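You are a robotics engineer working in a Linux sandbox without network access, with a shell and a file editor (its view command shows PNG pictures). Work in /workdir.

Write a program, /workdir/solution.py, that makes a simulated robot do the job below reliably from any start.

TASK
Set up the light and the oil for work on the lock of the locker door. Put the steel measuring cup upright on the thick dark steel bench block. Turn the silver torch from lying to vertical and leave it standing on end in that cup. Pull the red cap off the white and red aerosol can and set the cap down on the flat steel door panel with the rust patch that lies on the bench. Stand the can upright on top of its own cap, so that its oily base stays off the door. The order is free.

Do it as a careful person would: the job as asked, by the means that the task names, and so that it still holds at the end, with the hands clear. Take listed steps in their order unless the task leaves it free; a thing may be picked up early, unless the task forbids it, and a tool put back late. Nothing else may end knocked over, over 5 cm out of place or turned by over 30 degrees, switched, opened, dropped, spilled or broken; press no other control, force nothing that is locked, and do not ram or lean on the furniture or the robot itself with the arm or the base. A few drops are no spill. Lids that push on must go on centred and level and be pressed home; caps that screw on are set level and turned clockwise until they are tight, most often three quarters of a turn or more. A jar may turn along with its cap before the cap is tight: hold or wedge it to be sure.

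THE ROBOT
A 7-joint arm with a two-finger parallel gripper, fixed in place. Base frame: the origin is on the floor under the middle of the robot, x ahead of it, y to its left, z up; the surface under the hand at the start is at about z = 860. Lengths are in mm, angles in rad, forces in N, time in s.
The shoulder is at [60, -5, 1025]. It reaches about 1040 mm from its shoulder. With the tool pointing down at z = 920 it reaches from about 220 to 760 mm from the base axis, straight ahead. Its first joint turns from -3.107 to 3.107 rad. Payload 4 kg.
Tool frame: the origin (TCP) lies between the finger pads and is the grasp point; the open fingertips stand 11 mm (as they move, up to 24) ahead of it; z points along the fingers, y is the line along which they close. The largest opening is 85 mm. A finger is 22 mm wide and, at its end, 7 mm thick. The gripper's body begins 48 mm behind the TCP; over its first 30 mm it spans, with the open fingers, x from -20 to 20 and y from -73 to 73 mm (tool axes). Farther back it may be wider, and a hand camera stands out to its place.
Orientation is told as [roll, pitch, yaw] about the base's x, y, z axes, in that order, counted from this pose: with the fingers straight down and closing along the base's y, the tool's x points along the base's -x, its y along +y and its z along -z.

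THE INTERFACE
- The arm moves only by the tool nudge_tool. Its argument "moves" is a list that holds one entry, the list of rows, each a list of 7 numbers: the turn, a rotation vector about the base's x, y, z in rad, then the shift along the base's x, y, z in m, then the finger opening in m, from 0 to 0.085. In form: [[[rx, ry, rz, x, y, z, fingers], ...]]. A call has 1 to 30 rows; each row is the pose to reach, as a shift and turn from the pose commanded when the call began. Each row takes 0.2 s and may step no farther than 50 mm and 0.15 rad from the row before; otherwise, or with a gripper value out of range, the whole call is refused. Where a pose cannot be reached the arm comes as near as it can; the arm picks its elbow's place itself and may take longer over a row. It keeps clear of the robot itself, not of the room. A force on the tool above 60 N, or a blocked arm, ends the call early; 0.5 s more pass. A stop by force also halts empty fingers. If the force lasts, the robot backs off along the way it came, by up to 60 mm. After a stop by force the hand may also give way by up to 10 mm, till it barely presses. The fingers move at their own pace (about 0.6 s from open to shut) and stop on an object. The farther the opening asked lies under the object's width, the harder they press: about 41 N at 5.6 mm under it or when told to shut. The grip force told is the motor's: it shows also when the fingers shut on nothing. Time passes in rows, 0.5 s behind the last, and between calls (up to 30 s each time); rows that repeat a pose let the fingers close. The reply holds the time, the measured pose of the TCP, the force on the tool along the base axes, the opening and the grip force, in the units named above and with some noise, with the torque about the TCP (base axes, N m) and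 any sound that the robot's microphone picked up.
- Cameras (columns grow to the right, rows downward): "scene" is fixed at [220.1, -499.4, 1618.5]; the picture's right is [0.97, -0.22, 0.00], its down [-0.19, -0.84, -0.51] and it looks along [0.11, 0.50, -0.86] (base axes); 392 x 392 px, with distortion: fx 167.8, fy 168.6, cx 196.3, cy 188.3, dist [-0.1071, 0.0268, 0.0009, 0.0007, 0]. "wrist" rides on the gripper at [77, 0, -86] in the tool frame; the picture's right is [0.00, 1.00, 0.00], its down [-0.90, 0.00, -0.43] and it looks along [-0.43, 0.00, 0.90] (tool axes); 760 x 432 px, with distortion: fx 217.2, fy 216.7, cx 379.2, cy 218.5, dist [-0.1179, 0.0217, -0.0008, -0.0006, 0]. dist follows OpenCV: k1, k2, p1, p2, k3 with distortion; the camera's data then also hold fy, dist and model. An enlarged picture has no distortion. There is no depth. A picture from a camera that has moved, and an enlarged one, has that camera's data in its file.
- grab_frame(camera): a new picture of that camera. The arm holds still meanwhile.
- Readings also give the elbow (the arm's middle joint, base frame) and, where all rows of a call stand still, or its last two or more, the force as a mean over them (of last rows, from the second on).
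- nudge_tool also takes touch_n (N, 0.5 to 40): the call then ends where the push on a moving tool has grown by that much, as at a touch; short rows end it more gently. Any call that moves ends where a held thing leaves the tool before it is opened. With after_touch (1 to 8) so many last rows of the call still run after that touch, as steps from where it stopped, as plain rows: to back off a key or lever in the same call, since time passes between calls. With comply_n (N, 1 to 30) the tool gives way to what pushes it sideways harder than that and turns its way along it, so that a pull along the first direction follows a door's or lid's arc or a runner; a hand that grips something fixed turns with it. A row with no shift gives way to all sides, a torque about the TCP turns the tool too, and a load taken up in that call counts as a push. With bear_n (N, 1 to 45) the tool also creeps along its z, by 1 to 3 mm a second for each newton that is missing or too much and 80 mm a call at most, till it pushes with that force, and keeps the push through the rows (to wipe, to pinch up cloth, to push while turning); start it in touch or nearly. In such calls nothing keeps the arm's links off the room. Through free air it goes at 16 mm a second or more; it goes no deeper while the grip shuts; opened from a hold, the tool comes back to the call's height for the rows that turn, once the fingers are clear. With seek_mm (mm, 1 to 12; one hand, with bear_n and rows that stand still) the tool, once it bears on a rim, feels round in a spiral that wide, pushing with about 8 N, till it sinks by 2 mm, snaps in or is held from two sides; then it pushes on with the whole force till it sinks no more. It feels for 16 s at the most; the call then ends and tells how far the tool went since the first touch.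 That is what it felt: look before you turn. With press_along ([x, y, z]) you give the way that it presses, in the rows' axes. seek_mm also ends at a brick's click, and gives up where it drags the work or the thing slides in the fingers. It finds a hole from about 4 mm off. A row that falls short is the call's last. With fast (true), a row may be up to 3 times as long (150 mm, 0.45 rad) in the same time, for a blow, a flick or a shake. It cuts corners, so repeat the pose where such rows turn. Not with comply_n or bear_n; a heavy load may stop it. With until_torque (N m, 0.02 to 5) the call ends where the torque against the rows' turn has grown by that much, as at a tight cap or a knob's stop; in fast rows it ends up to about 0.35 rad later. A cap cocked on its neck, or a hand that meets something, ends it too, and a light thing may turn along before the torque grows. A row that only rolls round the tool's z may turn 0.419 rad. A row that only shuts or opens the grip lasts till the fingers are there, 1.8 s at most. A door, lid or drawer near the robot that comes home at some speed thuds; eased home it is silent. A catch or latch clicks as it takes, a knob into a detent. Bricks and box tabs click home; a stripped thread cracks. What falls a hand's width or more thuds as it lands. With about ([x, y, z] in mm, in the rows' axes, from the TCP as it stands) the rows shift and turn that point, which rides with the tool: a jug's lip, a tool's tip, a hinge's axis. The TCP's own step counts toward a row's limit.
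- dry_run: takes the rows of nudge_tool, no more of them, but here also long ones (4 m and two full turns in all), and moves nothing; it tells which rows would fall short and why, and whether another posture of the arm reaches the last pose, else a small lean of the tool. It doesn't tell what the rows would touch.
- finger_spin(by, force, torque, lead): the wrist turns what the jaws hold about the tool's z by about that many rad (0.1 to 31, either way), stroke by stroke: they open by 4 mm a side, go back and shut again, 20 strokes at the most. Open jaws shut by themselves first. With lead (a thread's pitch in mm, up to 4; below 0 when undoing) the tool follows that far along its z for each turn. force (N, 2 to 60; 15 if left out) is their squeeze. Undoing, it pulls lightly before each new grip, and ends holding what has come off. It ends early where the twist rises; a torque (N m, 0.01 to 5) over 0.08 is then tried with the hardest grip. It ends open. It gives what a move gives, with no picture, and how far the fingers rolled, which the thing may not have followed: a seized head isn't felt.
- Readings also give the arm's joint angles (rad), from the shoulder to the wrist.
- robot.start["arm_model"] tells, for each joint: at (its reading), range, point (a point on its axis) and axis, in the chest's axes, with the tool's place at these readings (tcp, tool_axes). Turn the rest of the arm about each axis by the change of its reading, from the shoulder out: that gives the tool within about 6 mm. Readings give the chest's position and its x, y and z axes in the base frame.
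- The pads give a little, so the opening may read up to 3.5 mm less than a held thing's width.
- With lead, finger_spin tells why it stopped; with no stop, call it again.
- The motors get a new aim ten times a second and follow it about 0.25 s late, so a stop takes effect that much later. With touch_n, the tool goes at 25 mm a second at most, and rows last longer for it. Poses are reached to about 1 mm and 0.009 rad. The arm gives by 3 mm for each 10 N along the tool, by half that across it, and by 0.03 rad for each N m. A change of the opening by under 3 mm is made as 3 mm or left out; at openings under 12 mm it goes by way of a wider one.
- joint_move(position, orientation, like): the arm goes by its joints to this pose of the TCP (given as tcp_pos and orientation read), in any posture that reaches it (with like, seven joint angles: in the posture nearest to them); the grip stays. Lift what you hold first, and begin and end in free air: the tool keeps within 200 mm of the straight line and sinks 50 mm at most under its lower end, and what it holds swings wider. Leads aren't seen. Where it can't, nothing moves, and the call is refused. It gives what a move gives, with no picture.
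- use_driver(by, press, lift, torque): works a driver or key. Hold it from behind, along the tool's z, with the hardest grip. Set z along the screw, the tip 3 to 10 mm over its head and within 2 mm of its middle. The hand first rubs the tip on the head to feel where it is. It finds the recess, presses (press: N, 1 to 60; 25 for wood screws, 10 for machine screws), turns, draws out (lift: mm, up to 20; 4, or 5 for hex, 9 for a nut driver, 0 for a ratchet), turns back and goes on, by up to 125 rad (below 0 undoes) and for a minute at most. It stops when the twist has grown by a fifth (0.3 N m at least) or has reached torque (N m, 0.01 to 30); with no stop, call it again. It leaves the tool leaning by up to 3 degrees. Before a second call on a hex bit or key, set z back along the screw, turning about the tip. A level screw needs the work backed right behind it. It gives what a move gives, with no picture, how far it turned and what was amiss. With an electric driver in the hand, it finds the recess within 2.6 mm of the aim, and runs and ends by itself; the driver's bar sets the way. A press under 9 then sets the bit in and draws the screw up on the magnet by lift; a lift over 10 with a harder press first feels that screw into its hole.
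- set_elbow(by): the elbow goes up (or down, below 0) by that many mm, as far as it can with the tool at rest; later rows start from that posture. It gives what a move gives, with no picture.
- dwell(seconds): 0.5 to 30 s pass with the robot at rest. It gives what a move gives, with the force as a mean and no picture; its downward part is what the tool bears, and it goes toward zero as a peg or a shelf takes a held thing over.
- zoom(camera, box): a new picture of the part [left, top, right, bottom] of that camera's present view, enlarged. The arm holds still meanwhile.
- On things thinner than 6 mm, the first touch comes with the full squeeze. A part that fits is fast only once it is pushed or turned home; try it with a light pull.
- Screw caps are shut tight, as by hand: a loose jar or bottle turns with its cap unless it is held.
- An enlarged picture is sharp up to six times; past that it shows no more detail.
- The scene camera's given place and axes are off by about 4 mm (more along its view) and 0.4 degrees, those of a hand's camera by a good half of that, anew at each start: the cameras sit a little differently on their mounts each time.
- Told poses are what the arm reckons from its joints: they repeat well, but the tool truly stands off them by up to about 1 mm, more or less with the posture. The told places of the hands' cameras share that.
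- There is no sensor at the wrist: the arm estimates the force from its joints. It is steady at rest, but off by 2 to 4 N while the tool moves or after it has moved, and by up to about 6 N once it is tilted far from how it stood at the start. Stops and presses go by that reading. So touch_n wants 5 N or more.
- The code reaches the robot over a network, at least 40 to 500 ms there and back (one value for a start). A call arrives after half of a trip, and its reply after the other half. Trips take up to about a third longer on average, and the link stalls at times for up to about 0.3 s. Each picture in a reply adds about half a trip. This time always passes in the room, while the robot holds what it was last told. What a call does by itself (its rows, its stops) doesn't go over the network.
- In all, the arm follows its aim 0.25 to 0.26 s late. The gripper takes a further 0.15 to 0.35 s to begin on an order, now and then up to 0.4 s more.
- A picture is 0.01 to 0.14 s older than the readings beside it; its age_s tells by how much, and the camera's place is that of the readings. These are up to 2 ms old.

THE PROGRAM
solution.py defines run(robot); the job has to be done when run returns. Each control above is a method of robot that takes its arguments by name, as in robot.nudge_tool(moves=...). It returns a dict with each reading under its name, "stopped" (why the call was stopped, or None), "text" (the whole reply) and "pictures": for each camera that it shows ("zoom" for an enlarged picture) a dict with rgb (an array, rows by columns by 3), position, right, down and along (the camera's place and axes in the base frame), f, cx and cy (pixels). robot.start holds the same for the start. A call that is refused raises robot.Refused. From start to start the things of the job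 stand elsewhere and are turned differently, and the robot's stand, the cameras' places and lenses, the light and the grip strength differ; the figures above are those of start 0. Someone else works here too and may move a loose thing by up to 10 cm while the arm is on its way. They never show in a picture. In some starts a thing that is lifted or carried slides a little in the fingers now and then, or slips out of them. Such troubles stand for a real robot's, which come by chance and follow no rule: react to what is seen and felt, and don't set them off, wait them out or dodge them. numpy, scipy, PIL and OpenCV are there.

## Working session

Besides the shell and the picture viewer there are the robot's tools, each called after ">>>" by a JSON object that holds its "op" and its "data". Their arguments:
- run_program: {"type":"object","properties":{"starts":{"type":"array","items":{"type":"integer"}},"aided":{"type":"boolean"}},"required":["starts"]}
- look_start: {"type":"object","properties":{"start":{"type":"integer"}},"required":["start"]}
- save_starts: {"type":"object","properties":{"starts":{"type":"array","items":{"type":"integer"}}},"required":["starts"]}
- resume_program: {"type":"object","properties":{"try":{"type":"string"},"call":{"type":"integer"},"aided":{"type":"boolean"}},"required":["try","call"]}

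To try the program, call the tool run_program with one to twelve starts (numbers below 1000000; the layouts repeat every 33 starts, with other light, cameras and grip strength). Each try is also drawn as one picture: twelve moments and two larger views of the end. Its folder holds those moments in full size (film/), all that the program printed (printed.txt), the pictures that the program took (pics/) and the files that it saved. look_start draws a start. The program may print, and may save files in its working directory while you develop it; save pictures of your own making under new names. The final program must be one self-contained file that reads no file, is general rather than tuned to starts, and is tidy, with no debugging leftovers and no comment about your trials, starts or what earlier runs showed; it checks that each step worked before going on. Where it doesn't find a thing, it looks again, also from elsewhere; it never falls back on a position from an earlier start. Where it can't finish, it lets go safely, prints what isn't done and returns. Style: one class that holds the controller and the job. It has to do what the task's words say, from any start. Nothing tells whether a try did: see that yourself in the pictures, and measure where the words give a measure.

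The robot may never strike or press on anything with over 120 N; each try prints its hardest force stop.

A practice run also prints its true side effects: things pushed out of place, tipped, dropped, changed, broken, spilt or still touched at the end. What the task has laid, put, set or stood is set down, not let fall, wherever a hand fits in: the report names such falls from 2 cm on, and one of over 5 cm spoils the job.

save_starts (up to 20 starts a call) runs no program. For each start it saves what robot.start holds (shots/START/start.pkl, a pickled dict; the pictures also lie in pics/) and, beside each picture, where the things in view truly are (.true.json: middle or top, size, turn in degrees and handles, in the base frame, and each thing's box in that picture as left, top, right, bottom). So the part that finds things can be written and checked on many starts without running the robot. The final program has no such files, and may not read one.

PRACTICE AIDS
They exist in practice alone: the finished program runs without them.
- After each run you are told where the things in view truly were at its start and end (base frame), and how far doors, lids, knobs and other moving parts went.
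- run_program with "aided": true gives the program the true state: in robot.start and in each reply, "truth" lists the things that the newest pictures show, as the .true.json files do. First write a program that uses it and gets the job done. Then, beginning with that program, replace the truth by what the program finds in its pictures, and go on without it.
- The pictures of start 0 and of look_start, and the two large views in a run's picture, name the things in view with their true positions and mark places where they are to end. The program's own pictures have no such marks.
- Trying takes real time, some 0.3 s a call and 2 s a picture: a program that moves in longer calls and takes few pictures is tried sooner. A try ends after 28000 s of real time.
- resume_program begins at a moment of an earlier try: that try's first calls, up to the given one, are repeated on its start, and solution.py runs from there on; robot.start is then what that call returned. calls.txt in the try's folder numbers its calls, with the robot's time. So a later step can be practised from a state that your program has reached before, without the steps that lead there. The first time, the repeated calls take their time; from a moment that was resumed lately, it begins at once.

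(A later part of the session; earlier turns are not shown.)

```bash
cd /workdir && sed -n 1,420p core.py
```

```text
"""Sets up the torch and the oil can for work on the locker door.

Lengths are in mm and angles in rad. A pose is a 4 x 4 matrix in the base frame.
"""
import cv2
import numpy as np
from scipy.ndimage import gaussian_filter1d
from scipy.spatial.transform import Rotation

BENCH = 860.0
SHOULDER = np.array([60.0, 0.0, 1025.0])
UPPER_ARM, FOREARM, HAND = 420.8, 314.4, 309.5
JOINT_LOW = np.array([-2.9, -0.6, 0.17, -2.6, 0.25, -2.85])    # without the elbow's swivel
JOINT_HIGH = np.array([2.9, 2.0, 2.45, 2.6, 2.0, 2.85])
MAST = np.array([-60.0, 0.0])   # the elbow swivels aside where it comes near the robot's own mast
REACH = 900.0       # how far from the shoulder a thing on the bench can be taken
OPEN = 85.0
TOUCH = 6.0
LIFT = 62.0         # how far a thing is raised before it is carried
HIGH = BENCH + 370  # height of the TCP for overviews
CLUTTER = 40.0      # height that small things on the bench may have
TO_CABINET = 315.0  # free room from the middle of the door panel to the cabinet on its left
TO_LOCKER = 140.0   # and to the locker box behind it
SURE = 0.36         # the evidence from which a thing counts as found
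FAINT = 0.12        # and that which will do where it is known to be


# -------------------------------------------------------------------- poses

def shift(x=0.0, y=0.0, z=0.0):
    pose = np.eye(4)
    pose[:3, 3] = x, y, z
    return pose


def turn(axes, *angles):
    """Pose (or poses) turned about its own axes, one after the other."""
    pose = np.eye(4)
    for axis, angle in zip(axes, angles):
        i, j = {"X": (1, 2), "Y": (2, 0), "Z": (0, 1)}[axis]
        step = np.tile(np.eye(4), np.shape(angle) + (1, 1))
        step[..., i, i] = step[..., j, j] = np.cos(angle)
        step[..., j, i] = np.sin(angle)
        step[..., i, j] = -np.sin(angle)
        pose = pose @ step
    return pose


def facing(heading, tilt=0.0):
    """Tool pointing down, swung by tilt towards heading, with the camera on that side."""
    return turn("ZYZ", heading, np.pi - tilt, np.pi)


def apply(pose, points):
    return points @ np.swapaxes(pose[..., :3, :3], -1, -2) + pose[..., None, :3, 3]


def twisted(twist):
    """The pose that is shifted by the first three numbers and turned by the last three."""
    return shift(*twist[:3]) @ turn("XYZ", *twist[3:])


def around(count):
    return np.arange(count) * 2 * np.pi / count


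def azimuth(point):
    return np.arctan2(point[1] - SHOULDER[1], point[0] - SHOULDER[0])


def gap(a, b):
    """Shift and turn between two poses."""
    return (np.linalg.norm(a[:3, 3] - b[:3, 3]),
            Rotation.from_matrix(a[:3, :3] @ b[:3, :3].T).magnitude())


def between(a, b, step, angle):
    """Even steps from one pose to another, none longer than step or turning more than angle."""
    count = int(np.max(np.divide(gap(a, b), (step, angle)))) + 1
    swing = Rotation.from_matrix(a[:3, :3].T @ b[:3, :3]).as_rotvec()
    shares = np.arange(1, count + 1) / count
    poses = a + shares[:, None, None] * (b - a)
    poses[:, :3, :3] = a[:3, :3] @ Rotation.from_rotvec(shares[:, None] * swing).as_matrix()
    return list(poses)


def level(pose):
    """The turn of a pose about the vertical alone."""
    return turn("Z", np.arctan2(pose[1, 0], pose[0, 0]))


def joints_of(poses):
    """The six joint angles that reach the poses with the elbow straight up."""
    wrist = poses[..., :3, 3] - HAND * poses[..., :3, 2] - SHOULDER
    cosine = ((wrist ** 2).sum(-1) - UPPER_ARM ** 2 - FOREARM ** 2) / (2 * UPPER_ARM * FOREARM)
    base = np.arctan2(wrist[..., 1], wrist[..., 0])
    elbow = np.arccos(np.clip(cosine, -1, 1))
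    shoulder = (np.arctan2(np.hypot(wrist[..., 0], wrist[..., 1]), wrist[..., 2])
                - np.arctan2(FOREARM * np.sin(elbow), UPPER_ARM + FOREARM * np.cos(elbow)))
    rest = np.swapaxes(turn("ZY", base, shoulder + elbow), -1, -2) @ poses
    return np.stack([base, shoulder, elbow, -np.arctan2(rest[..., 1, 2], rest[..., 0, 2]),
                     np.arccos(np.clip(rest[..., 2, 2], -1, 1)),
                     -np.arctan2(-rest[..., 2, 1], rest[..., 2, 0])], -1)


def cramp(joints):
    """How much too near to the mast the elbow stands."""
    elbow = SHOULDER + UPPER_ARM * turn("ZY", joints[..., 0], joints[..., 1])[..., :3, 2]
    return np.maximum(175 - np.linalg.norm(elbow[..., :2] - MAST, axis=-1), 0)


def pose_of(joints):
    base, shoulder, elbow, twist, bend, roll = np.moveaxis(joints, -1, 0)
    return (shift(*SHOULDER) @ turn("ZY", base, shoulder) @ shift(z=UPPER_ARM)
            @ turn("Y", elbow) @ shift(z=FOREARM)
            @ turn("ZYZ", -twist, bend, np.pi - roll) @ shift(z=HAND))


def lathe(*profile):
    """A convex round part, from pairs of height and radius. One pair gives a ring."""
    return np.array([(r * np.cos(a), r * np.sin(a), z) for z, r in profile for a in around(48)])


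def box(xs, ys, zs):
    return np.array([(x, y, z) for x in xs for y in ys for z in zs], float)


# -------------------------------------------------------------------- the things and the hand

# Each thing is a list of convex parts, with its origin in the middle of its base.
SHAPES = {
    "cap": [lathe((0, 32.3), (42.5, 32), (46, 28.5))],
    "can": [lathe((15, 32.5), (127, 32.5), (136, 27.2), (145, 18.5)), lathe((4, 32.5)),
            lathe((126.5, 32.4)), lathe((145.5, 16.7)), lathe((143, 7.9), (160, 7.9))],
    "cup": [lathe((0, 35), (52, 39.3)), lathe((52, 39.3)), box((30, 126), (-8.5, 8.5), (50, 51))],
    "torch": [lathe((1.5, 12.3), (4, 14.4), (115, 14.4)),
              lathe((95, 11), (122, 21.2), (162.5, 21.3), (165, 19.8))],
    "block": [box((-79.4, 79.4), (-54.4, 54.4), (0, 50)), box((-79.4, 79.4), (-54.4, 54.4), (50,))],
    "door": [box((-153.5, 153.5), (-100.5, 100.5), (19, 20))],
}
POINTS = {name: np.vstack(parts) for name, parts in SHAPES.items()}
HEIGHT = {name: points[:, 2].max() for name, points in POINTS.items()}
BAND = lathe((9.5, 32.5))   # the middle of the red band round the foot of the can
CAP_SEAT = 130.0    # height of the cap's edge on the can
CAP_GRIP = 16.3     # height of the TCP over that edge at which the fingertips bear on the can
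CAP_TRIES = (       # offsets from that height; at 4 the cap is only lifted, in case its pop went unheard
    0, -0.6, -1.2, -1.7, -2.2, 4, 1.0, 0.4, -0.3, -0.9, -1.5, -2.0, -2.5, -3.0, 4)
SLABS = ("block", "door")
RESTS = {   # the ways in which each thing may rest on a level surface
    "cap": [shift(), shift(z=32.2) @ turn("Y", np.pi / 2)],
    "can": [shift(), shift(z=32.5) @ turn("Y", np.pi / 2)],
    "torch": [shift(z=14.4) @ turn("Y", np.pi / 2 - 0.055)],
    "cup": [shift()] + [shift(z=35) @ turn("YZ", np.pi / 2 - 0.083, roll) for roll in (-1.32, 1.32)],
    "block": [shift()], "door": [shift()],
}
LEANS = [   # the torch with one end on the bench and the other on something else
    shift(z=low) @ turn("Y", np.pi / 2 - slope)
    for low, slope in ((13, 0.25), (12, 0.5), (55, -0.2), (97, -0.48))]
NESTING = ({"cap", "can"}, {"cup", "torch"})

# The things to be moved, in order, and what each ends on.
SUPPORT = {"cap": "door", "can": "cap", "cup": "block", "torch": "cup"}
SEAT = {"cap": 20.0, "can": 46.0, "cup": 50.0, "torch": 5.0}        # its height over that one's base
PLAY = {"cap": (124, 71), "can": (6, 6), "cup": (45, 21), "torch": (23, 23)}    # most from the middle
OVER = {"cap": 45.0, "can": 25.0, "cup": 30.0, "torch": 65.0}       # height to come in at
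OPENING = {"cap": OPEN, "can": OPEN, "cup": 34.0, "torch": 58.0}    # opening to come with
SHUT = {"cap": 57.0, "can": 57.5, "cup": 0.0, "torch": 21.0}        # and to hold it with
SLACK = {   # how far a held thing may shift and turn between two looks, in the tool frame
    "can": np.array([5, 1.0, 5, 0.008, 0.05, 0.008]),
    "cup": np.array([5, 1.5, 5, 0.05, 0.05, 0.008]),
    "torch": np.array([5, 2.0, 4, 0.008, 0.05, 0.02]),
}


def upright(pose):
    return pose[2, 2] > 0.7


def leaning(name, pose):
    return name == "torch" and 0.1 < abs(pose[2, 2]) < 0.7


def tipped(name, pose):
    return name == "cup" and not upright(pose)


def middle_of(name, pose):
    return apply(pose, np.array([[0, 0, HEIGHT[name] / 2]]))[0]


def lowest(name, pose):
    return apply(pose, POINTS[name])[:, 2].min()


def apart(name, a, b):
    """How far a thing has moved between two poses."""
    points = POINTS[name] if name in SLABS + ("cup",) else np.array([[0, 0, 0], [0, 0, HEIGHT[name]]])
    return np.linalg.norm(apply(a, points) - apply(b, points), axis=-1).max()


def hand_spheres(opening):
    """Middles and radii of spheres that fill the hand, in the tool frame."""
    half = opening / 2
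    tip = 24.0 - 13.0 * (opening / OPEN) ** 2.5
    side = [(x, half + 3.5, tip - back, 4.5) for x in (-7, 0, 7) for back in (4, 11)]
    side += [(x, half + 5, tip - back, 7) for x in (-5, 5) for back in (20, 30)]
    side += [(0, half + 12, tip - 44, 15), (0, 12 + 0.7 * half, -48, 20), (0, 32 + 0.65 * half, -62, 19),
             (87, 25, -106, 28), (58, 24, -165, 34)]
    middle = [(0, 0, -76, 30), (-40, 0, -92, 16), (-40, 0, -108, 16), (87, 0, -106, 28)]
    middle += [(0, 0, z, 48) for z in (-125, -170, -215, -260)] + [(0, 0, -310, 58)]
    spheres = np.array(middle + side + [(x, -y, z, r) for x, y, z, r in side], float)
    return spheres[:, :3], spheres[:, 3]


def distance_to(name, pose, points):
    """Distance of points from a thing; below zero inside it."""
    local = (points - pose[:3, 3]) @ pose[:3, :3]
    distance = np.inf
    for part in SHAPES[name]:
        low, high = part.min(0), part.max(0)
        if high[2] == low[2]:
            continue
        outside = np.abs(local - (low + high) / 2) - (high - low) / 2
        if len(part) > 8:
            radius = np.interp(local[..., 2], part[::48, 2], part[::48, 0])
            outside = np.stack([np.hypot(local[..., 0], local[..., 1]) - radius, outside[..., 2]], -1)
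        distance = np.minimum(distance, np.linalg.norm(np.maximum(outside, 0), axis=-1)
                              + np.minimum(outside.max(-1), 0))
    return distance


def hidden(eye, points, spheres, things):
    """Which points are hidden from the eye by spheres or things."""
    length = np.linalg.norm(points - eye, axis=-1, keepdims=True)
    rays = (points - eye) / length
    middles, radii = spheres[0] - eye, spheres[1]
    reach = (middles ** 2).sum(-1) - radii ** 2
    ahead = rays @ middles.T
    blocked = ((ahead ** 2 > reach) & (ahead > 0) & (ahead < length + radii / 2) & (reach > 300)).any(-1)
    for name, pose in things.items():
        way = points[..., None, :] - rays[..., None, :] * (length * np.geomspace(0.004, 0.9, 48))[..., None]
        blocked |= distance_to(name, pose, way).min(-1) < -0.7
    return blocked


def options(pairs):
    """Poses and their costs as two arrays."""
    poses, costs = zip(*pairs)
    return np.array(poses), np.array(costs, float)


# -------------------------------------------------------------------- finding things in pictures

OFFSETS = np.arange(-26, 26.1, 0.5)     # where edges are sought across an outline, in pixels
FLAT = np.array([1, 1, 0, 0, 0, 0.015])  # how a thing may move on a level surface
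FREE = np.array([1, 1, 1, 0.015, 0.015, 0.015])


def slopes_of(colour, brightness):
    return [cv2.Sobel(colour, -1, *way, scale=1 / 8) / brightness for way in ((1, 0), (0, 1))]


def make_view(picture, spheres, mount):
    """An undistorted picture, made ready for finding colours and edges."""
    rgb = cv2.GaussianBlur(picture["rgb"].astype(np.float32), (0, 0), 0.9)
    colour = rgb @ np.array([[1 / 3, 1.5, 0.75], [1 / 3, -1.5, 0.75], [1 / 3, 0, -1.5]], np.float32)
    bright = colour[..., :1] + 12
    slopes = slopes_of(colour, cv2.GaussianBlur(bright, (0, 0), 5)[..., None])
    pose, axes = shift(*picture["position"]), np.c_[picture["right"], picture["down"], picture["along"]]
    pose[:3, :3] = Rotation.from_matrix(axes).as_matrix()
    return {"told": pose, "pose": pose @ mount, "spheres": spheres, "f": picture["f"],
            "middle": np.array([picture["cx"], picture["cy"]]), "size": np.array(rgb.shape[1::-1]),
            "colour": colour, "slopes": slopes,
            "tint": np.dstack([rgb[..., 0] - rgb[..., 1], rgb[..., 0] - rgb[..., 2]]) / bright,
            "grain": 0.008 + 1.5 * np.median(np.linalg.norm(slopes[0], axis=-1))}


def project(view, points):
    """Pixels and depths of points, and which of them lie inside the picture."""
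    local = (points - view["pose"][:3, 3]) @ view["pose"][:3, :3]
    depth = np.maximum(local[..., 2], 10)
    pixels = view["middle"] + view["f"] * local[..., :2] / depth[..., None]
    return pixels, depth, (depth > 10) & ((pixels > 3) & (pixels < view["size"] - 4)).all(-1)


def sample(image, pixels):
    return cv2.remap(image, pixels.astype(np.float32), None, cv2.INTER_LINEAR,
                     borderMode=cv2.BORDER_REPLICATE)


def visible(view, points, things):
    """Which of the points show in a view."""
    seen = project(view, points)[2]
    seen[seen] = ~hidden(view["pose"][:3, 3], points[seen], view["spheres"], things)
    return seen


def outline(view, name, things):
    """Visible points on a thing's outline, with the outward direction of each in the picture."""
    points, normals = [np.zeros((0, 3))], [np.zeros((0, 2))]
    for part in SHAPES[name]:
        corners = apply(things[name], part)
        pixels, depth, _ = project(view, corners)
        if depth.min() <= 10:
            corners, pixels = corners[depth > 10], pixels[depth > 10]
        if len(corners) < 3:
            continue
        hull = cv2.convexHull(pixels.astype(np.float32), returnPoints=False)[:, 0]
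        hull = np.r_[hull, hull[0]]
        sides = np.diff(pixels[hull], axis=0)
        lengths = np.linalg.norm(sides, axis=1) + 1e-9
        ends = np.r_[0, np.cumsum(lengths)]
        marks = np.arange(0, ends[-1] - 0.5, np.clip(ends[-1] / 100, 2.5, 12))
        side = np.searchsorted(ends, marks, "right") - 1
        points.append(np.stack([np.interp(marks, ends, column) for column in corners[hull].T], -1))
        normals.append(sides[side, ::-1] * (1, -1) / lengths[side, None])
    points, normals = np.vstack(points), np.vstack(normals)
    seen = visible(view, points, things)
    return points[seen], normals[seen]


def edges(view, name, points, normals):
    """For each outline point, how clear an edge lies at each offset across the outline."""
    pixels, depth, _ = project(view, points)
    spots = pixels[:, None] + normals[:, None] * OFFSETS[:, None]
    dx, dy = (sample(slope, spots) for slope in view["slopes"])
    nx, ny = normals.T[:, :, None, None]
    across, along = dx * nx + dy * ny, dy * nx - dx * ny
    red = across[..., 1]
    if name == "cap":
        across, along = np.minimum(across[..., 1:2], 0) / 2, along[..., 1:2] / 2
    across, along = (across ** 2).sum(-1), (along ** 2).sum(-1)
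    clear = np.maximum(across - along, 0) / (across + along + view["grain"] ** 2)
    if name != "cap":
        browner = gaussian_filter1d(sample(view["tint"], spots)[..., 1], 3.0, order=1)
        banding = np.clip(np.abs(red) * 12 - 0.4, 0, 1.2) * (name == "can")
        clear *= np.clip(0.75 + 20 * browner, 0.5, 1.0) + banding
    steep = gaussian_filter1d(across, 1.0)
    clear[:, 1:-1] *= (steep[:, 1:-1] >= steep[:, 2:]) & (steep[:, 1:-1] > steep[:, :-2])
    clear[:, [0, -1]] = 0
    slant = -((pixels - view["middle"]) * normals).sum(-1) / view["f"]
    pull = np.c_[normals, slant] @ view["pose"][:3, :3].T * (view["f"] / depth)[:, None]
    return clear, pull


def leverage(frame, points, pull):
    """How far outline points move across the outline for each shift and turn of a frame."""
    return np.hstack([pull @ frame[:3, :3], np.cross(points - frame[:3, 3], pull) @ frame[:3, :3]])


def agreement(clear, moves, width):
    """How well each outline point lies on an edge, once moved by so many pixels."""
    near = np.exp(-0.5 * ((OFFSETS[:, None] - OFFSETS) / width) ** 2)
    table = np.minimum(clear @ near, clear.max(-1, keepdims=True))
    columns = np.clip(np.rint((moves - OFFSETS[0]) * 2).astype(int), 0, len(OFFSETS) - 1)
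    return table[np.arange(len(clear)), columns]


def settle(effect, clear, search, width=1.5):
    """The mix of motions that best lays an outline on edges; effect tells what each one does."""
    best, random = np.zeros((1, effect.shape[1])), np.random.default_rng(0)
    for scale, blur in ((2.0, 3.0), (0.6, 2.0), (0.3, 1.5), (0.12, 1.0))[:4 * search]:
        steps = scale * random.normal(size=(1500, best.shape[1])) * random.random((1500, 1))
        trials = np.resize(best, steps.shape) + steps
        merit = agreement(clear, trials @ effect.T, blur).mean(-1) - 0.004 * (trials ** 2).sum(-1)
        best = trials[np.argsort(-merit)[:50]]
    mix = best[0]
    for width in np.geomspace(width, 1.0, 10):
        weights = clear * np.exp(-0.5 * ((OFFSETS - (effect @ mix)[:, None]) / width) ** 2)
        total = weights.sum(-1) + 1e-9
        trust = effect.T * total / (total + 0.2) / 4
        mix = np.linalg.solve(trust @ effect + np.eye(len(mix)), trust @ (weights @ OFFSETS / total))
    return mix


def fit(views, name, things, spread, frame=None):
    """Fits a thing's pose to the edges; spread tells how far it may shift and turn in the frame."""
    pose = things[name]
    if frame is None:
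        frame = shift(*middle_of(name, pose))
    for search in (True, True, False):
        effects, clears = [], []
        for view in views:
            points, normals = outline(view, name, {**things, name: pose})
            if len(points):
                clear, pull = edges(view, name, points, normals)
                effects.append(leverage(frame, points, pull) * spread)
                clears.append(clear)
        if sum(map(len, clears)) < 15:
            break
        mix = settle(np.vstack(effects), np.vstack(clears), search)
        pose = frame @ twisted(mix * spread) @ np.linalg.inv(frame) @ pose
        spread = spread * 0.6
    return pose


def calibrate(views, things):
    """Fits a camera's mounting error, and the places of the things, to its views."""
    things, mount = dict(things), np.linalg.inv(views[0]["told"]) @ views[0]["pose"]
    spread = np.array([2.5, 2.5, 2.5, 0.005, 0.005, 0.005])
    for width in (5.0, 3.0, 1.5, 1.2):
        effects, clears = [], []
        frames = {name: shift(*things[name][:3, 3]) for name in things}
        for view in views:
            view["pose"] = view["told"] @ mount
            for name in things:
                points, normals = outline(view, name, things)
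                if len(points):
                    clear, pull = edges(view, name, points, normals)
                    own = leverage(frames[name], points, pull) * 5 * FLAT
                    effects.append(np.hstack([-leverage(view["pose"], points, pull) * spread]
                                             + [own * (other == name) for other in things]))
                    clears.append(clear)
        if not effects:
            break
        mix = settle(np.vstack(effects), np.vstack(clears), False, width).reshape(-1, 6)
        mount = mount @ twisted(mix[0] * spread)
        for name, own in zip(things, mix[1:]):
            things[name] = frames[name] @ twisted(own * 5 * FLAT) @ np.linalg.inv(frames[name]) @ things[name]
    return mount, things
```

```bash
cd /workdir && sed -n 420,810p core.py
```

```text
    return mount, things


def own_colour(name, tint):
    """From 0 to 1, how much a tint is the thing's own: red for the cap, else steel and not wood."""
    return np.clip((tint[..., 0] - 0.4) / 0.4 if name == "cap" else (0.36 - tint[..., 1]) / 0.26, 0, 1)


def banded(views, things):
    """The share of the can's band that looks red; a half where too little of it shows."""
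    band, red, area = apply(things["can"], BAND), 1.5, 3.0
    for view in views:
        pixels, upper = (project(view, band + things["can"][:3, 2] * up)[0] for up in (0, 5))
        weights = np.clip(np.linalg.norm(upper - pixels, axis=1) - 2, 0, 1) * visible(view, band, things)
        red += weights @ own_colour("cap", sample(view["tint"], pixels[None])[0])
        area += weights.sum()
    return red / area


def on_slab_edge(view, points, things):
    """Which points fall on the outline of the door or the block in a view."""
    pixels, near = project(view, points)[0], np.zeros(len(points), bool)
    for slab in set(SLABS) & set(things):
        corners, depth, _ = project(view, apply(things[slab], SHAPES[slab][0]))
        if depth.min() > 10:
            hull = cv2.convexHull(corners.astype(np.float32))
            near |= np.abs([cv2.pointPolygonTest(hull, pixel.tolist(), True) for pixel in pixels]) < 2
    return near


def evidence(views, name, things):
    """How far the edges and colours in the views bear out a thing's pose, from 0 to about 1."""
    edge, colour, contrast, count = 0.0, 0.0, 0.0, 0
    for view in views:
        points, normals = outline(view, name, things)
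        if len(points):
            clear, pull = edges(view, name, points, normals)
            beside = agreement(clear, np.arange(-12, 13, 2)[:, None] + np.zeros(len(points)), 1.3)
            across = np.r_[-7:-2, 3:8] * np.linalg.norm(pull, axis=1, keepdims=True)
            spots = project(view, points)[0][:, None] + normals[:, None] * across[..., None]
            tint = sample(view["tint"], spots)
            step = (tint[:, 5:].mean(1) - tint[:, :5].mean(1)) @ ((-2, 0) if name == "cap" else (0, 6))
            own = ~on_slab_edge(view, points, things) if name in SUPPORT else np.ones(len(points))
            edge += own @ (beside[6] - beside.mean(0))
            colour += own_colour(name, tint[:, :5]).mean(-1).sum()
            contrast += own @ np.clip(step, 0, 1)
            count += len(points)
    sureness = (edge + 0.4 * contrast) / (count + 20) * min(0.2 + 1.2 * colour / max(count, 1), 1)
    return sureness * (0.3 + 1.4 * banded(views, things) if name == "can" else 1)


def can_stayed(before, after, can, lift):
    """Whether the can's side looks more as if it stood still between two views than as if it was lifted."""
    side = azimuth(before["pose"][:3, 3] - can[:3, 3] + SHOULDER) + np.linspace(-0.8, 0.8, 25)
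    points = np.array([[(32 * np.cos(a), 32 * np.sin(a), z) for a in side] for z in range(20, 122, 2)])
    points += can[:3, 3]
    pairs = (before, points), (after, points), (after, apply(lift, points))
    first, stayed, lifted = (np.log(sample(view["colour"], project(view, spots)[0])[..., 0] + 12)
                             for view, spots in pairs)
    return np.std(stayed - first) < np.std(lifted - first)


def candidates(views, name, pose, reach, count=16):
    """Likely poses of a thing that rests as in the pose, found in a plan of the bench around it."""
    cell = 3.0 if reach < 300 else 4.0
    rest = shift(*-pose[:2, 3]) @ pose
    corners = apply(rest, POINTS[name])
    height = corners[:, 2].max() - 35 * (name == "can") if upright(pose) else corners[:, 2].mean()
    height += 12 * tipped(name, pose)   # its lower flanks mirror the bench
    half = int(np.linalg.norm(corners[:, :2], axis=1).max() / cell) + 6
    steps = np.arange(-int(reach / cell) - half, int(reach / cell) + half + 1) * cell
    grid = np.stack(np.broadcast_arrays(pose[0, 3] + steps, pose[1, 3] + steps[:, None], height), -1)
    plan, weight = 0.0, 0.2
    for view in views:
        pixels, seen = project(view, grid)[0], visible(view, grid, {})
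        colour = sample(view["colour"], pixels)
        dx, dy = slopes_of(colour, colour[..., :1] + 12)
        total = (dx ** 2 + dy ** 2).sum(-1) + 0.06 ** 2
        layers = [(dx ** 2 - dy ** 2).sum(-1) / total, (2 * dx * dy).sum(-1) / total,
                  own_colour(name, sample(view["tint"], pixels)) - 0.5]
        plan = plan + seen[..., None] * np.dstack(layers)
        weight = weight + seen[..., None]
    plan = (plan / weight).astype(np.float32)
    yaws = around(1 if name in ("cap", "can", "torch") and upright(pose) else 48)
    yaws, scores = yaws[:24] - np.pi / 2 if name in SLABS else yaws, []
    for yaw in yaws:
        mask = np.zeros((2 * half + 1,) * 2, np.uint8)
        for part in SHAPES[name]:
            flat = (apply(turn("Z", yaw) @ rest, part)[:, :2] / cell + half) * 16
            cv2.fillConvexPoly(mask, cv2.convexHull(flat.astype(np.int32)), 1, shift=4)
        ring = cv2.dilate(mask, cv2.getStructuringElement(cv2.MORPH_ELLIPSE, (9, 9))) - mask
        dy, dx = np.gradient(cv2.GaussianBlur(mask.astype(np.float32), (0, 0), 0.8))
        steep = np.hypot(dx, dy) + 1e-9
        kernels = ((dx ** 2 - dy ** 2) / steep / steep.sum(), 2 * dx * dy / steep / steep.sum(),
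                   0.7 * (mask / mask.sum() - ring / ring.sum()))
        scores.append(sum(cv2.filter2D(plan[..., i], -1, kernel) for i, kernel in enumerate(kernels)))
    scores = np.array(scores)[:, half:-half, half:-half]
    grid, found = grid[half:-half, half:-half], []
    scores[:, np.linalg.norm(grid[..., :2] - SHOULDER[:2], axis=-1) > REACH] = -9
    for _ in range(count):
        index, row, column = np.unravel_index(scores.argmax(), scores.shape)
        found.append((scores.max(), shift(*grid[row, column, :2]) @ turn("Z", yaws[index]) @ rest))
        similar = np.cos(yaws - yaws[index]) > (-2 if name in SLABS else 0.8 * tipped(name, pose))
        scores[similar[:, None, None] & (np.linalg.norm(grid - grid[row, column], axis=-1) < 45)] = -9
    return found


class Job:
    """Drives the arm through the job. A step that goes wrong raises RuntimeError."""

    def __init__(self, robot):
        self.robot = robot
        self.things = {}        # name -> pose
        self.homes = {}         # name -> pose when first seen
        self.placed = set()     # names of the things that were set down in their places
        self.checked = set()    # names of the things seen in their places since the last grip
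        self.lost = set()       # names of the things that have to be searched for
        self.capped = True      # whether the cap sits on the can
        self.held = None        # name of the thing in the fingers
        self.in_hand = None     # its pose in the tool frame
        self.taken = None       # its pose when it was gripped
        self.walls = []         # (point, normal) of planes that the hand stays in front of
        self.mount = np.eye(4)  # how the hand's camera sits off its told place
        self.view = None        # the last view of that camera
        self.eye = None         # its pose in the tool frame
        self.opening = OPEN     # opening that the fingers are told
        self.gape = OPEN        # opening with which the thing in work is taken and let go
        self.note(robot.start)

    # ---------------------------------------------------------------- moving the arm

    def note(self, reply):
        self.reply = reply
        self.tool = (shift(*reply["tcp_pos"]) @ turn("ZYX", *reply["orientation"][::-1])
                     @ np.diag([-1.0, 1, -1, 1]))
        if self.held:
            self.things[self.held] = self.tool @ self.in_hand

    def rows(self, poses, **settings):
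        """Runs tool poses as rows. Tells whether a touch ended them."""
        poses = [step for a, b in zip([self.tool, *poses], poses) for step in between(a, b, 48, 0.145)]
        for first in range(0, len(poses), 30):
            part = poses[first:first + 30]
            rows = [[*Rotation.from_matrix(pose[:3, :3] @ self.tool[:3, :3].T).as_rotvec(),
                     *(pose[:3, 3] - self.tool[:3, 3]) / 1000, self.opening / 1000] for pose in part]
            self.note(self.robot.nudge_tool(moves=[np.array(rows).tolist()], **settings))
            stopped = self.reply["stopped"] or ""
            if self.held and ("left the tool" in stopped or not self.gripping(self.held)):
                name, self.held = self.held, None
                self.things[name] = shift(z=BENCH - lowest(name, self.things[name])) @ self.things[name]
                raise RuntimeError(f"the {name} has left the fingers")
            if "as much as was asked" in stopped:
                return True
            if gap(self.tool, part[-1])[0] > (4 if stopped else 25):
                raise RuntimeError(f"the arm {stopped or 'fell short'}")
        return False

    def gripping(self, name):
        return self.reply["width"] > SHUT[name] + 1.5 and self.reply["grasp_force"] > 8

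    def fingers(self, opening):
        self.opening = min(opening, OPEN)
        self.rows([self.tool] * 2)

    @staticmethod
    def reachable(pose):
        """The pose, leaned away from the robot as far as it takes to reach out to it."""
        heading, leans = azimuth(pose[:3, 3]), np.arange(0, 0.9, 0.005)
        leaned = turn("ZYZ", heading, -leans, -heading) @ pose
        leaned[:, :3, 3] = pose[:3, 3]
        joints = joints_of(leaned)
        excess = 9 * (joints[:, 2] < JOINT_LOW[2]) + np.maximum(joints[:, 4] - JOINT_HIGH[4], 0)
        return leaned[np.argmin(excess + 0.6 * leans)]

    def straight(self, goal, step=20.0, **settings):
        """Moves the TCP along a line. Tells whether a touch ended the move."""
        return self.rows([self.reachable(pose) for pose in between(self.tool, goal, step, 0.05)], **settings)

    def clearance(self, poses, opening, skip=(), load=None, floor=BENCH + CLUTTER):
        """Least distance of the hand, and of a load in it, from all that is known."""
        middles, radii = hand_spheres(opening)
        if load is not None:
            middles, radii = np.vstack([middles, load]), np.r_[radii, np.zeros(len(load))]
        points = apply(poses, middles)
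        floors = np.where(radii > 15, BENCH + CLUTTER, floor)
        from_column = np.linalg.norm(points[..., :2] - SHOULDER[:2], axis=-1) - 90
        free = np.minimum(points[..., 2] - floors, from_column)
        for point, normal in self.walls:
            free = np.minimum(free, (points - point) @ normal)
        for name, pose in self.things.items():
            if name not in skip:
                free = np.minimum(free, distance_to(name, pose, points))
        return (free - radii).min(-1)

    def room(self, poses):
        """The clearance of the hand as it is, with what it holds."""
        if self.held:
            load = apply(self.in_hand, POINTS[self.held][::2])
            return self.clearance(poses, self.reply["width"], (self.held,), load)
        return self.clearance(poses, max(self.opening, self.reply["width"]))

    def clear_way(self, goal):
        """Closely spaced poses along the lowest way to a goal, by the joints, that is clear."""
        ways = []
        for rise in (0, 25, 50, 80, 120, 170, 230):
            top = min(self.tool[2, 3], goal[2, 3]) + rise
            raised = [self.reachable(shift(z=top - end[2, 3]) @ end) if top > end[2, 3] else end
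                      for end in (self.tool, goal)]
            joints = joints_of(np.array([self.tool, *raised, goal]))
            joints[1:3, 1] = np.maximum(joints[1:3, 1], np.minimum(joints[[0, 3], 1], 0.2))
            joints[1:] = np.clip(joints[1:], JOINT_LOW, JOINT_HIGH)
            way = pose_of(np.vstack([np.linspace(a, b, 60) for a, b in zip(joints, joints[1:])]))
            free, places = self.room(way), way[:, :3, 3]
            wanted = [free[end] - 2 + 0.15 * np.linalg.norm(places - places[end], axis=1) for end in (0, -1)]
            ways.append((min(np.min(free - np.minimum(np.minimum(*wanted), 18)), 0), -rise, way))
        lack, _, way = max(ways, key=lambda entry: entry[:2])
        if lack < -10:
            raise RuntimeError("there is no clear way")
        return way

    def travel(self, goal):
        """Goes to a pose on a clear way, starting and ending gently, and keeps the elbow up."""
        way = self.clear_way(self.reachable(goal))
        steps = np.array([gap(a, b) for a, b in zip(way, way[1:])])
        reached = np.r_[0, np.cumsum(np.max(steps / ((30, 0.1) if self.held else (42, 0.13)), axis=1))]
        total = reached[-1]
        count, ease = int(total) + 4, min(0.9, total / 2)
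        marks = np.interp(np.arange(count) + 1, [0, 2, count - 2, count], [0, ease, total - ease, total])
        joints = np.stack([np.interp(marks, reached, angles) for angles in joints_of(way).T], -1)
        self.rows(list(pose_of(joints)))
        sag = SHOULDER[2] + UPPER_ARM * np.cos(joints_of(self.tool)[1]) - self.reply["elbow"][2]
        if sag > 12:
            self.note(self.robot.set_elbow(by=float(sag)))

    def swivelled(self):
        return abs(self.reply["joint angles"][2]) > 0.7

    def unwind(self, goal):
        """Goes to a pose high over the bench and takes the plain posture there."""
        angles = Rotation.from_matrix(goal[:3, :3] @ np.diag([-1.0, 1, -1])).as_euler("xyz")
        self.note(self.robot.joint_move(position=goal[:3, 3].tolist(), orientation=angles.tolist(),
                                        like=np.insert(joints_of(goal), 2, 0).tolist()))

    # ---------------------------------------------------------------- looking

    def picture(self, camera):
        height, width = self.robot.start["pictures"][camera]["rgb"].shape[:2]
        return self.robot.zoom(camera=camera, box=[0, 0, width, height])["pictures"]["zoom"]

    def spheres(self, tool):
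        middles, radii = hand_spheres(self.reply["width"])
        return apply(tool, middles), radii

    def look(self):
        """Takes a new view with the hand's camera."""
        self.view = make_view(self.picture("wrist"), self.spheres(self.tool), self.mount)
        self.eye = np.linalg.inv(self.tool) @ self.view["pose"]
        if self.held in SLACK and upright(self.things[self.held]):
            self.follow(self.held)
        return self.view

    def follow(self, name):
        """Notes how the held thing sits in the fingers, where it may have turned or slid down."""
        found = [(max(evidence([self.view], name, self.things), 1.5 * FAINT), self.things[name])]
        for drop in (0, 12, 24, 36) if name == "can" else (0,):
            start = shift(z=-drop) @ self.things[name]
            pose = fit([self.view], name, {**self.things, name: start}, SLACK[name], self.tool)
            found.append((evidence([self.view], name, {**self.things, name: pose}) - 0.003 * drop, pose))
        self.things[name] = max(found, key=lambda entry: entry[0])[1]
        self.in_hand = np.linalg.inv(self.tool) @ self.things[name]

    def possible(self, name, pose):
        """Whether a thing could rest at a pose: borne by something and inside nothing."""
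        points, middle = apply(pose, POINTS[name]), middle_of(name, pose)
        low, high = points[:, 2].min(), points[:, 2].max()
        borne = low < BENCH + 8 or name in SLABS or name == "cap" and self.capped
        for other, where in self.things.items():
            if other not in (name, self.held):
                borne = borne or distance_to(other, where, np.array([*middle[:2], low - 0.5])) < 4
                probes = middle + 0.8 * (points - middle)
                top = apply(where, POINTS[other])[:, 2].max()
                probes[:, 2] = np.clip(top - 0.5, low + 8, max(high, low + 8))
                nested = {name, other} in NESTING and upright(pose) and upright(where)
                if not nested and distance_to(other, where, probes).min() < 0:
                    return False
        return borne

    def doubt(self, name, pose):
        """How much it counts against a pose that it is far from the known one; a lost thing may have spun."""
        known = self.things.get(name, pose)
        shifted = np.linalg.norm(middle_of(name, known) - middle_of(name, pose))
        return np.clip((shifted if name in self.lost else apart(name, known, pose)) / 500 - 0.24, 0, 0.2)

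    def locate(self, views, name, guesses, reach, least=SURE):
        """Finds a thing within reach of the guessed poses; at its known pose the least evidence will do."""
        known = self.things.get(name)
        others = {other: pose for other, pose in self.things.items() if not (self.capped and other == "can")}
        found = []
        for guess in guesses:
            likely = candidates(views, name, guess, reach)
            starts = [entry for entry in likely if leaning(name, guess) or self.possible(name, entry[1])]
            starts = starts if tipped(name, guess) else starts[:4]
            for likeness, start in starts + [(likely[0][0] + 0.25, guess)] * (guess is known):
                loose = len(views) > 1 and leaning(name, start)
                pose = fit(views, name, {**others, name: start}, 4 * (FREE if loose else FLAT))
                sureness = evidence(views, name, {**others, name: pose}) - 0.05 * loose
                if sureness > (least if start is known else SURE):
                    merit = sureness + 0.25 * likeness - self.doubt(name, pose)
                    found.append((merit, pose if sureness > SURE else known))
        if found:
            self.things[name] = pose = max(found, key=lambda entry: entry[0])[1]
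            self.lost.discard(name)
            if name == "cap":
                self.capped = pose[2, 3] > BENCH + CAP_SEAT - 10
                if self.capped:
                    self.things["can"] = pose @ shift(z=-CAP_SEAT)
        return bool(found)

    def spot(self, name, least=2 * FAINT):
        """Looks for a thing near its known pose in the last view. Gives how far it has moved."""
        known = self.things[name]
        if not self.locate([self.view], name, [known], 130, least):
            return np.inf
        return apart(name, known, self.things[name])

    def perch(self, heading, distance, spin):
        """A tool pose high over the bench, at least so far from the shoulder."""
        pose = shift(*SHOULDER[:2]) @ turn("Z", heading) @ shift(distance, 0, HIGH) @ facing(spin, 0.3)
        if cramp(joints_of(pose)):
            return self.perch(heading, distance + 10, spin)
        return self.reachable(pose)

    def overviews(self, heading):
        """Views from high up: round a heading, then on along the bench to the right."""
        move = self.unwind
        for swing, distance, spin in ((0.1, 400, 1.2), (0, 400, 0), (-0.35, 400, -1.2), (-0.8, 470, 0),
                                      (-1.15, 470, 0), (-0.4, 500, 0), (0.2, 500, 0), (0.4, 400, 0.6)):
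            pose = self.perch(heading + swing, distance, spin)
            if self.room(pose) > 20 and (self.walls or swing < 0.15):
                move(pose)
                move = self.travel
                yield self.look()

    def views_round(self, spot):
        """Views from high up of the bench round a spot; each adds the most to what the others show."""
        steps = np.arange(-600, 601, 50)
        offsets = box(steps, steps, (0,))
        cells = offsets + (*spot[:2], BENCH + 25)
        worth = 1 / (1 + (np.linalg.norm(offsets, axis=1) / 130) ** 3)
        for point, normal in self.walls:
            worth *= (cells - point) @ normal > 0
        poses = np.array([self.perch(azimuth(spot) + swing, distance, spin)
                          for swing in np.arange(-1.2, 0.7, 0.2)
                          for distance in (380, 480, 580) for spin in (-1.2, -0.6, 0, 0.6, 1.2)])
        poses = poses[(self.room(poses) > 20) & (self.strain(poses) < 1.5)]
        eyes = (poses @ self.eye)[:, :3, 3]
        shown = np.array([self.shown(cells, pose, {}) for pose in poses])
        shown = shown * np.minimum(450 / np.linalg.norm(cells - eyes[:, None], axis=-1), 1)
        for _ in range(6):
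            best = np.argmax(shown @ worth)
            worth *= 1 - 0.5 * shown[best]
            shown *= np.clip(np.linalg.norm(eyes - eyes[best], axis=1) / 150, 0.1, 1)[:, None]
            self.travel(poses[best])
            if self.swivelled():
                self.unwind(poses[best])
            yield self.look()

    def survey(self):
        """Finds all things, and how the hand's camera sits on its mount."""
        middle = shift(*SHOULDER[:2]) @ turn("Z", azimuth(self.tool[:3, 3])) @ shift(350, 0, BENCH)
        guesses = {"cap": middle @ shift(z=CAP_SEAT), "door": middle, "block": middle, "cup": middle,
                   "torch": middle @ RESTS["torch"][0]}
        scene = make_view(self.picture("scene"), self.spheres(self.tool), np.eye(4))
        caps = [candidates([view], "cap", guesses["cap"], 600)[0] for view in (self.look(), scene)]
        likeness, cap = max(caps, key=lambda entry: entry[0])
        views = []
        for view in self.overviews(azimuth((cap if likeness > 0.55 else self.tool)[:3, 3])):
            views.append(view)
            if len(views) < 4:
                continue
            for name, guess in guesses.items():
                if name == "torch" and self.things:
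                    self.align(views)
                if name not in self.things:
                    self.locate(views, name, [guess], 850)
            if "door" in self.things:
                door = self.things["door"]
                behind = door[:3, 1] * np.sign((door[:3, 3] - SHOULDER) @ door[:3, 1])
                left = np.cross([0, 0, 1], behind)
                self.walls = [(door[:3, 3] + TO_CABINET * left, -left),
                              (door[:3, 3] + TO_LOCKER * behind, -behind)]
```

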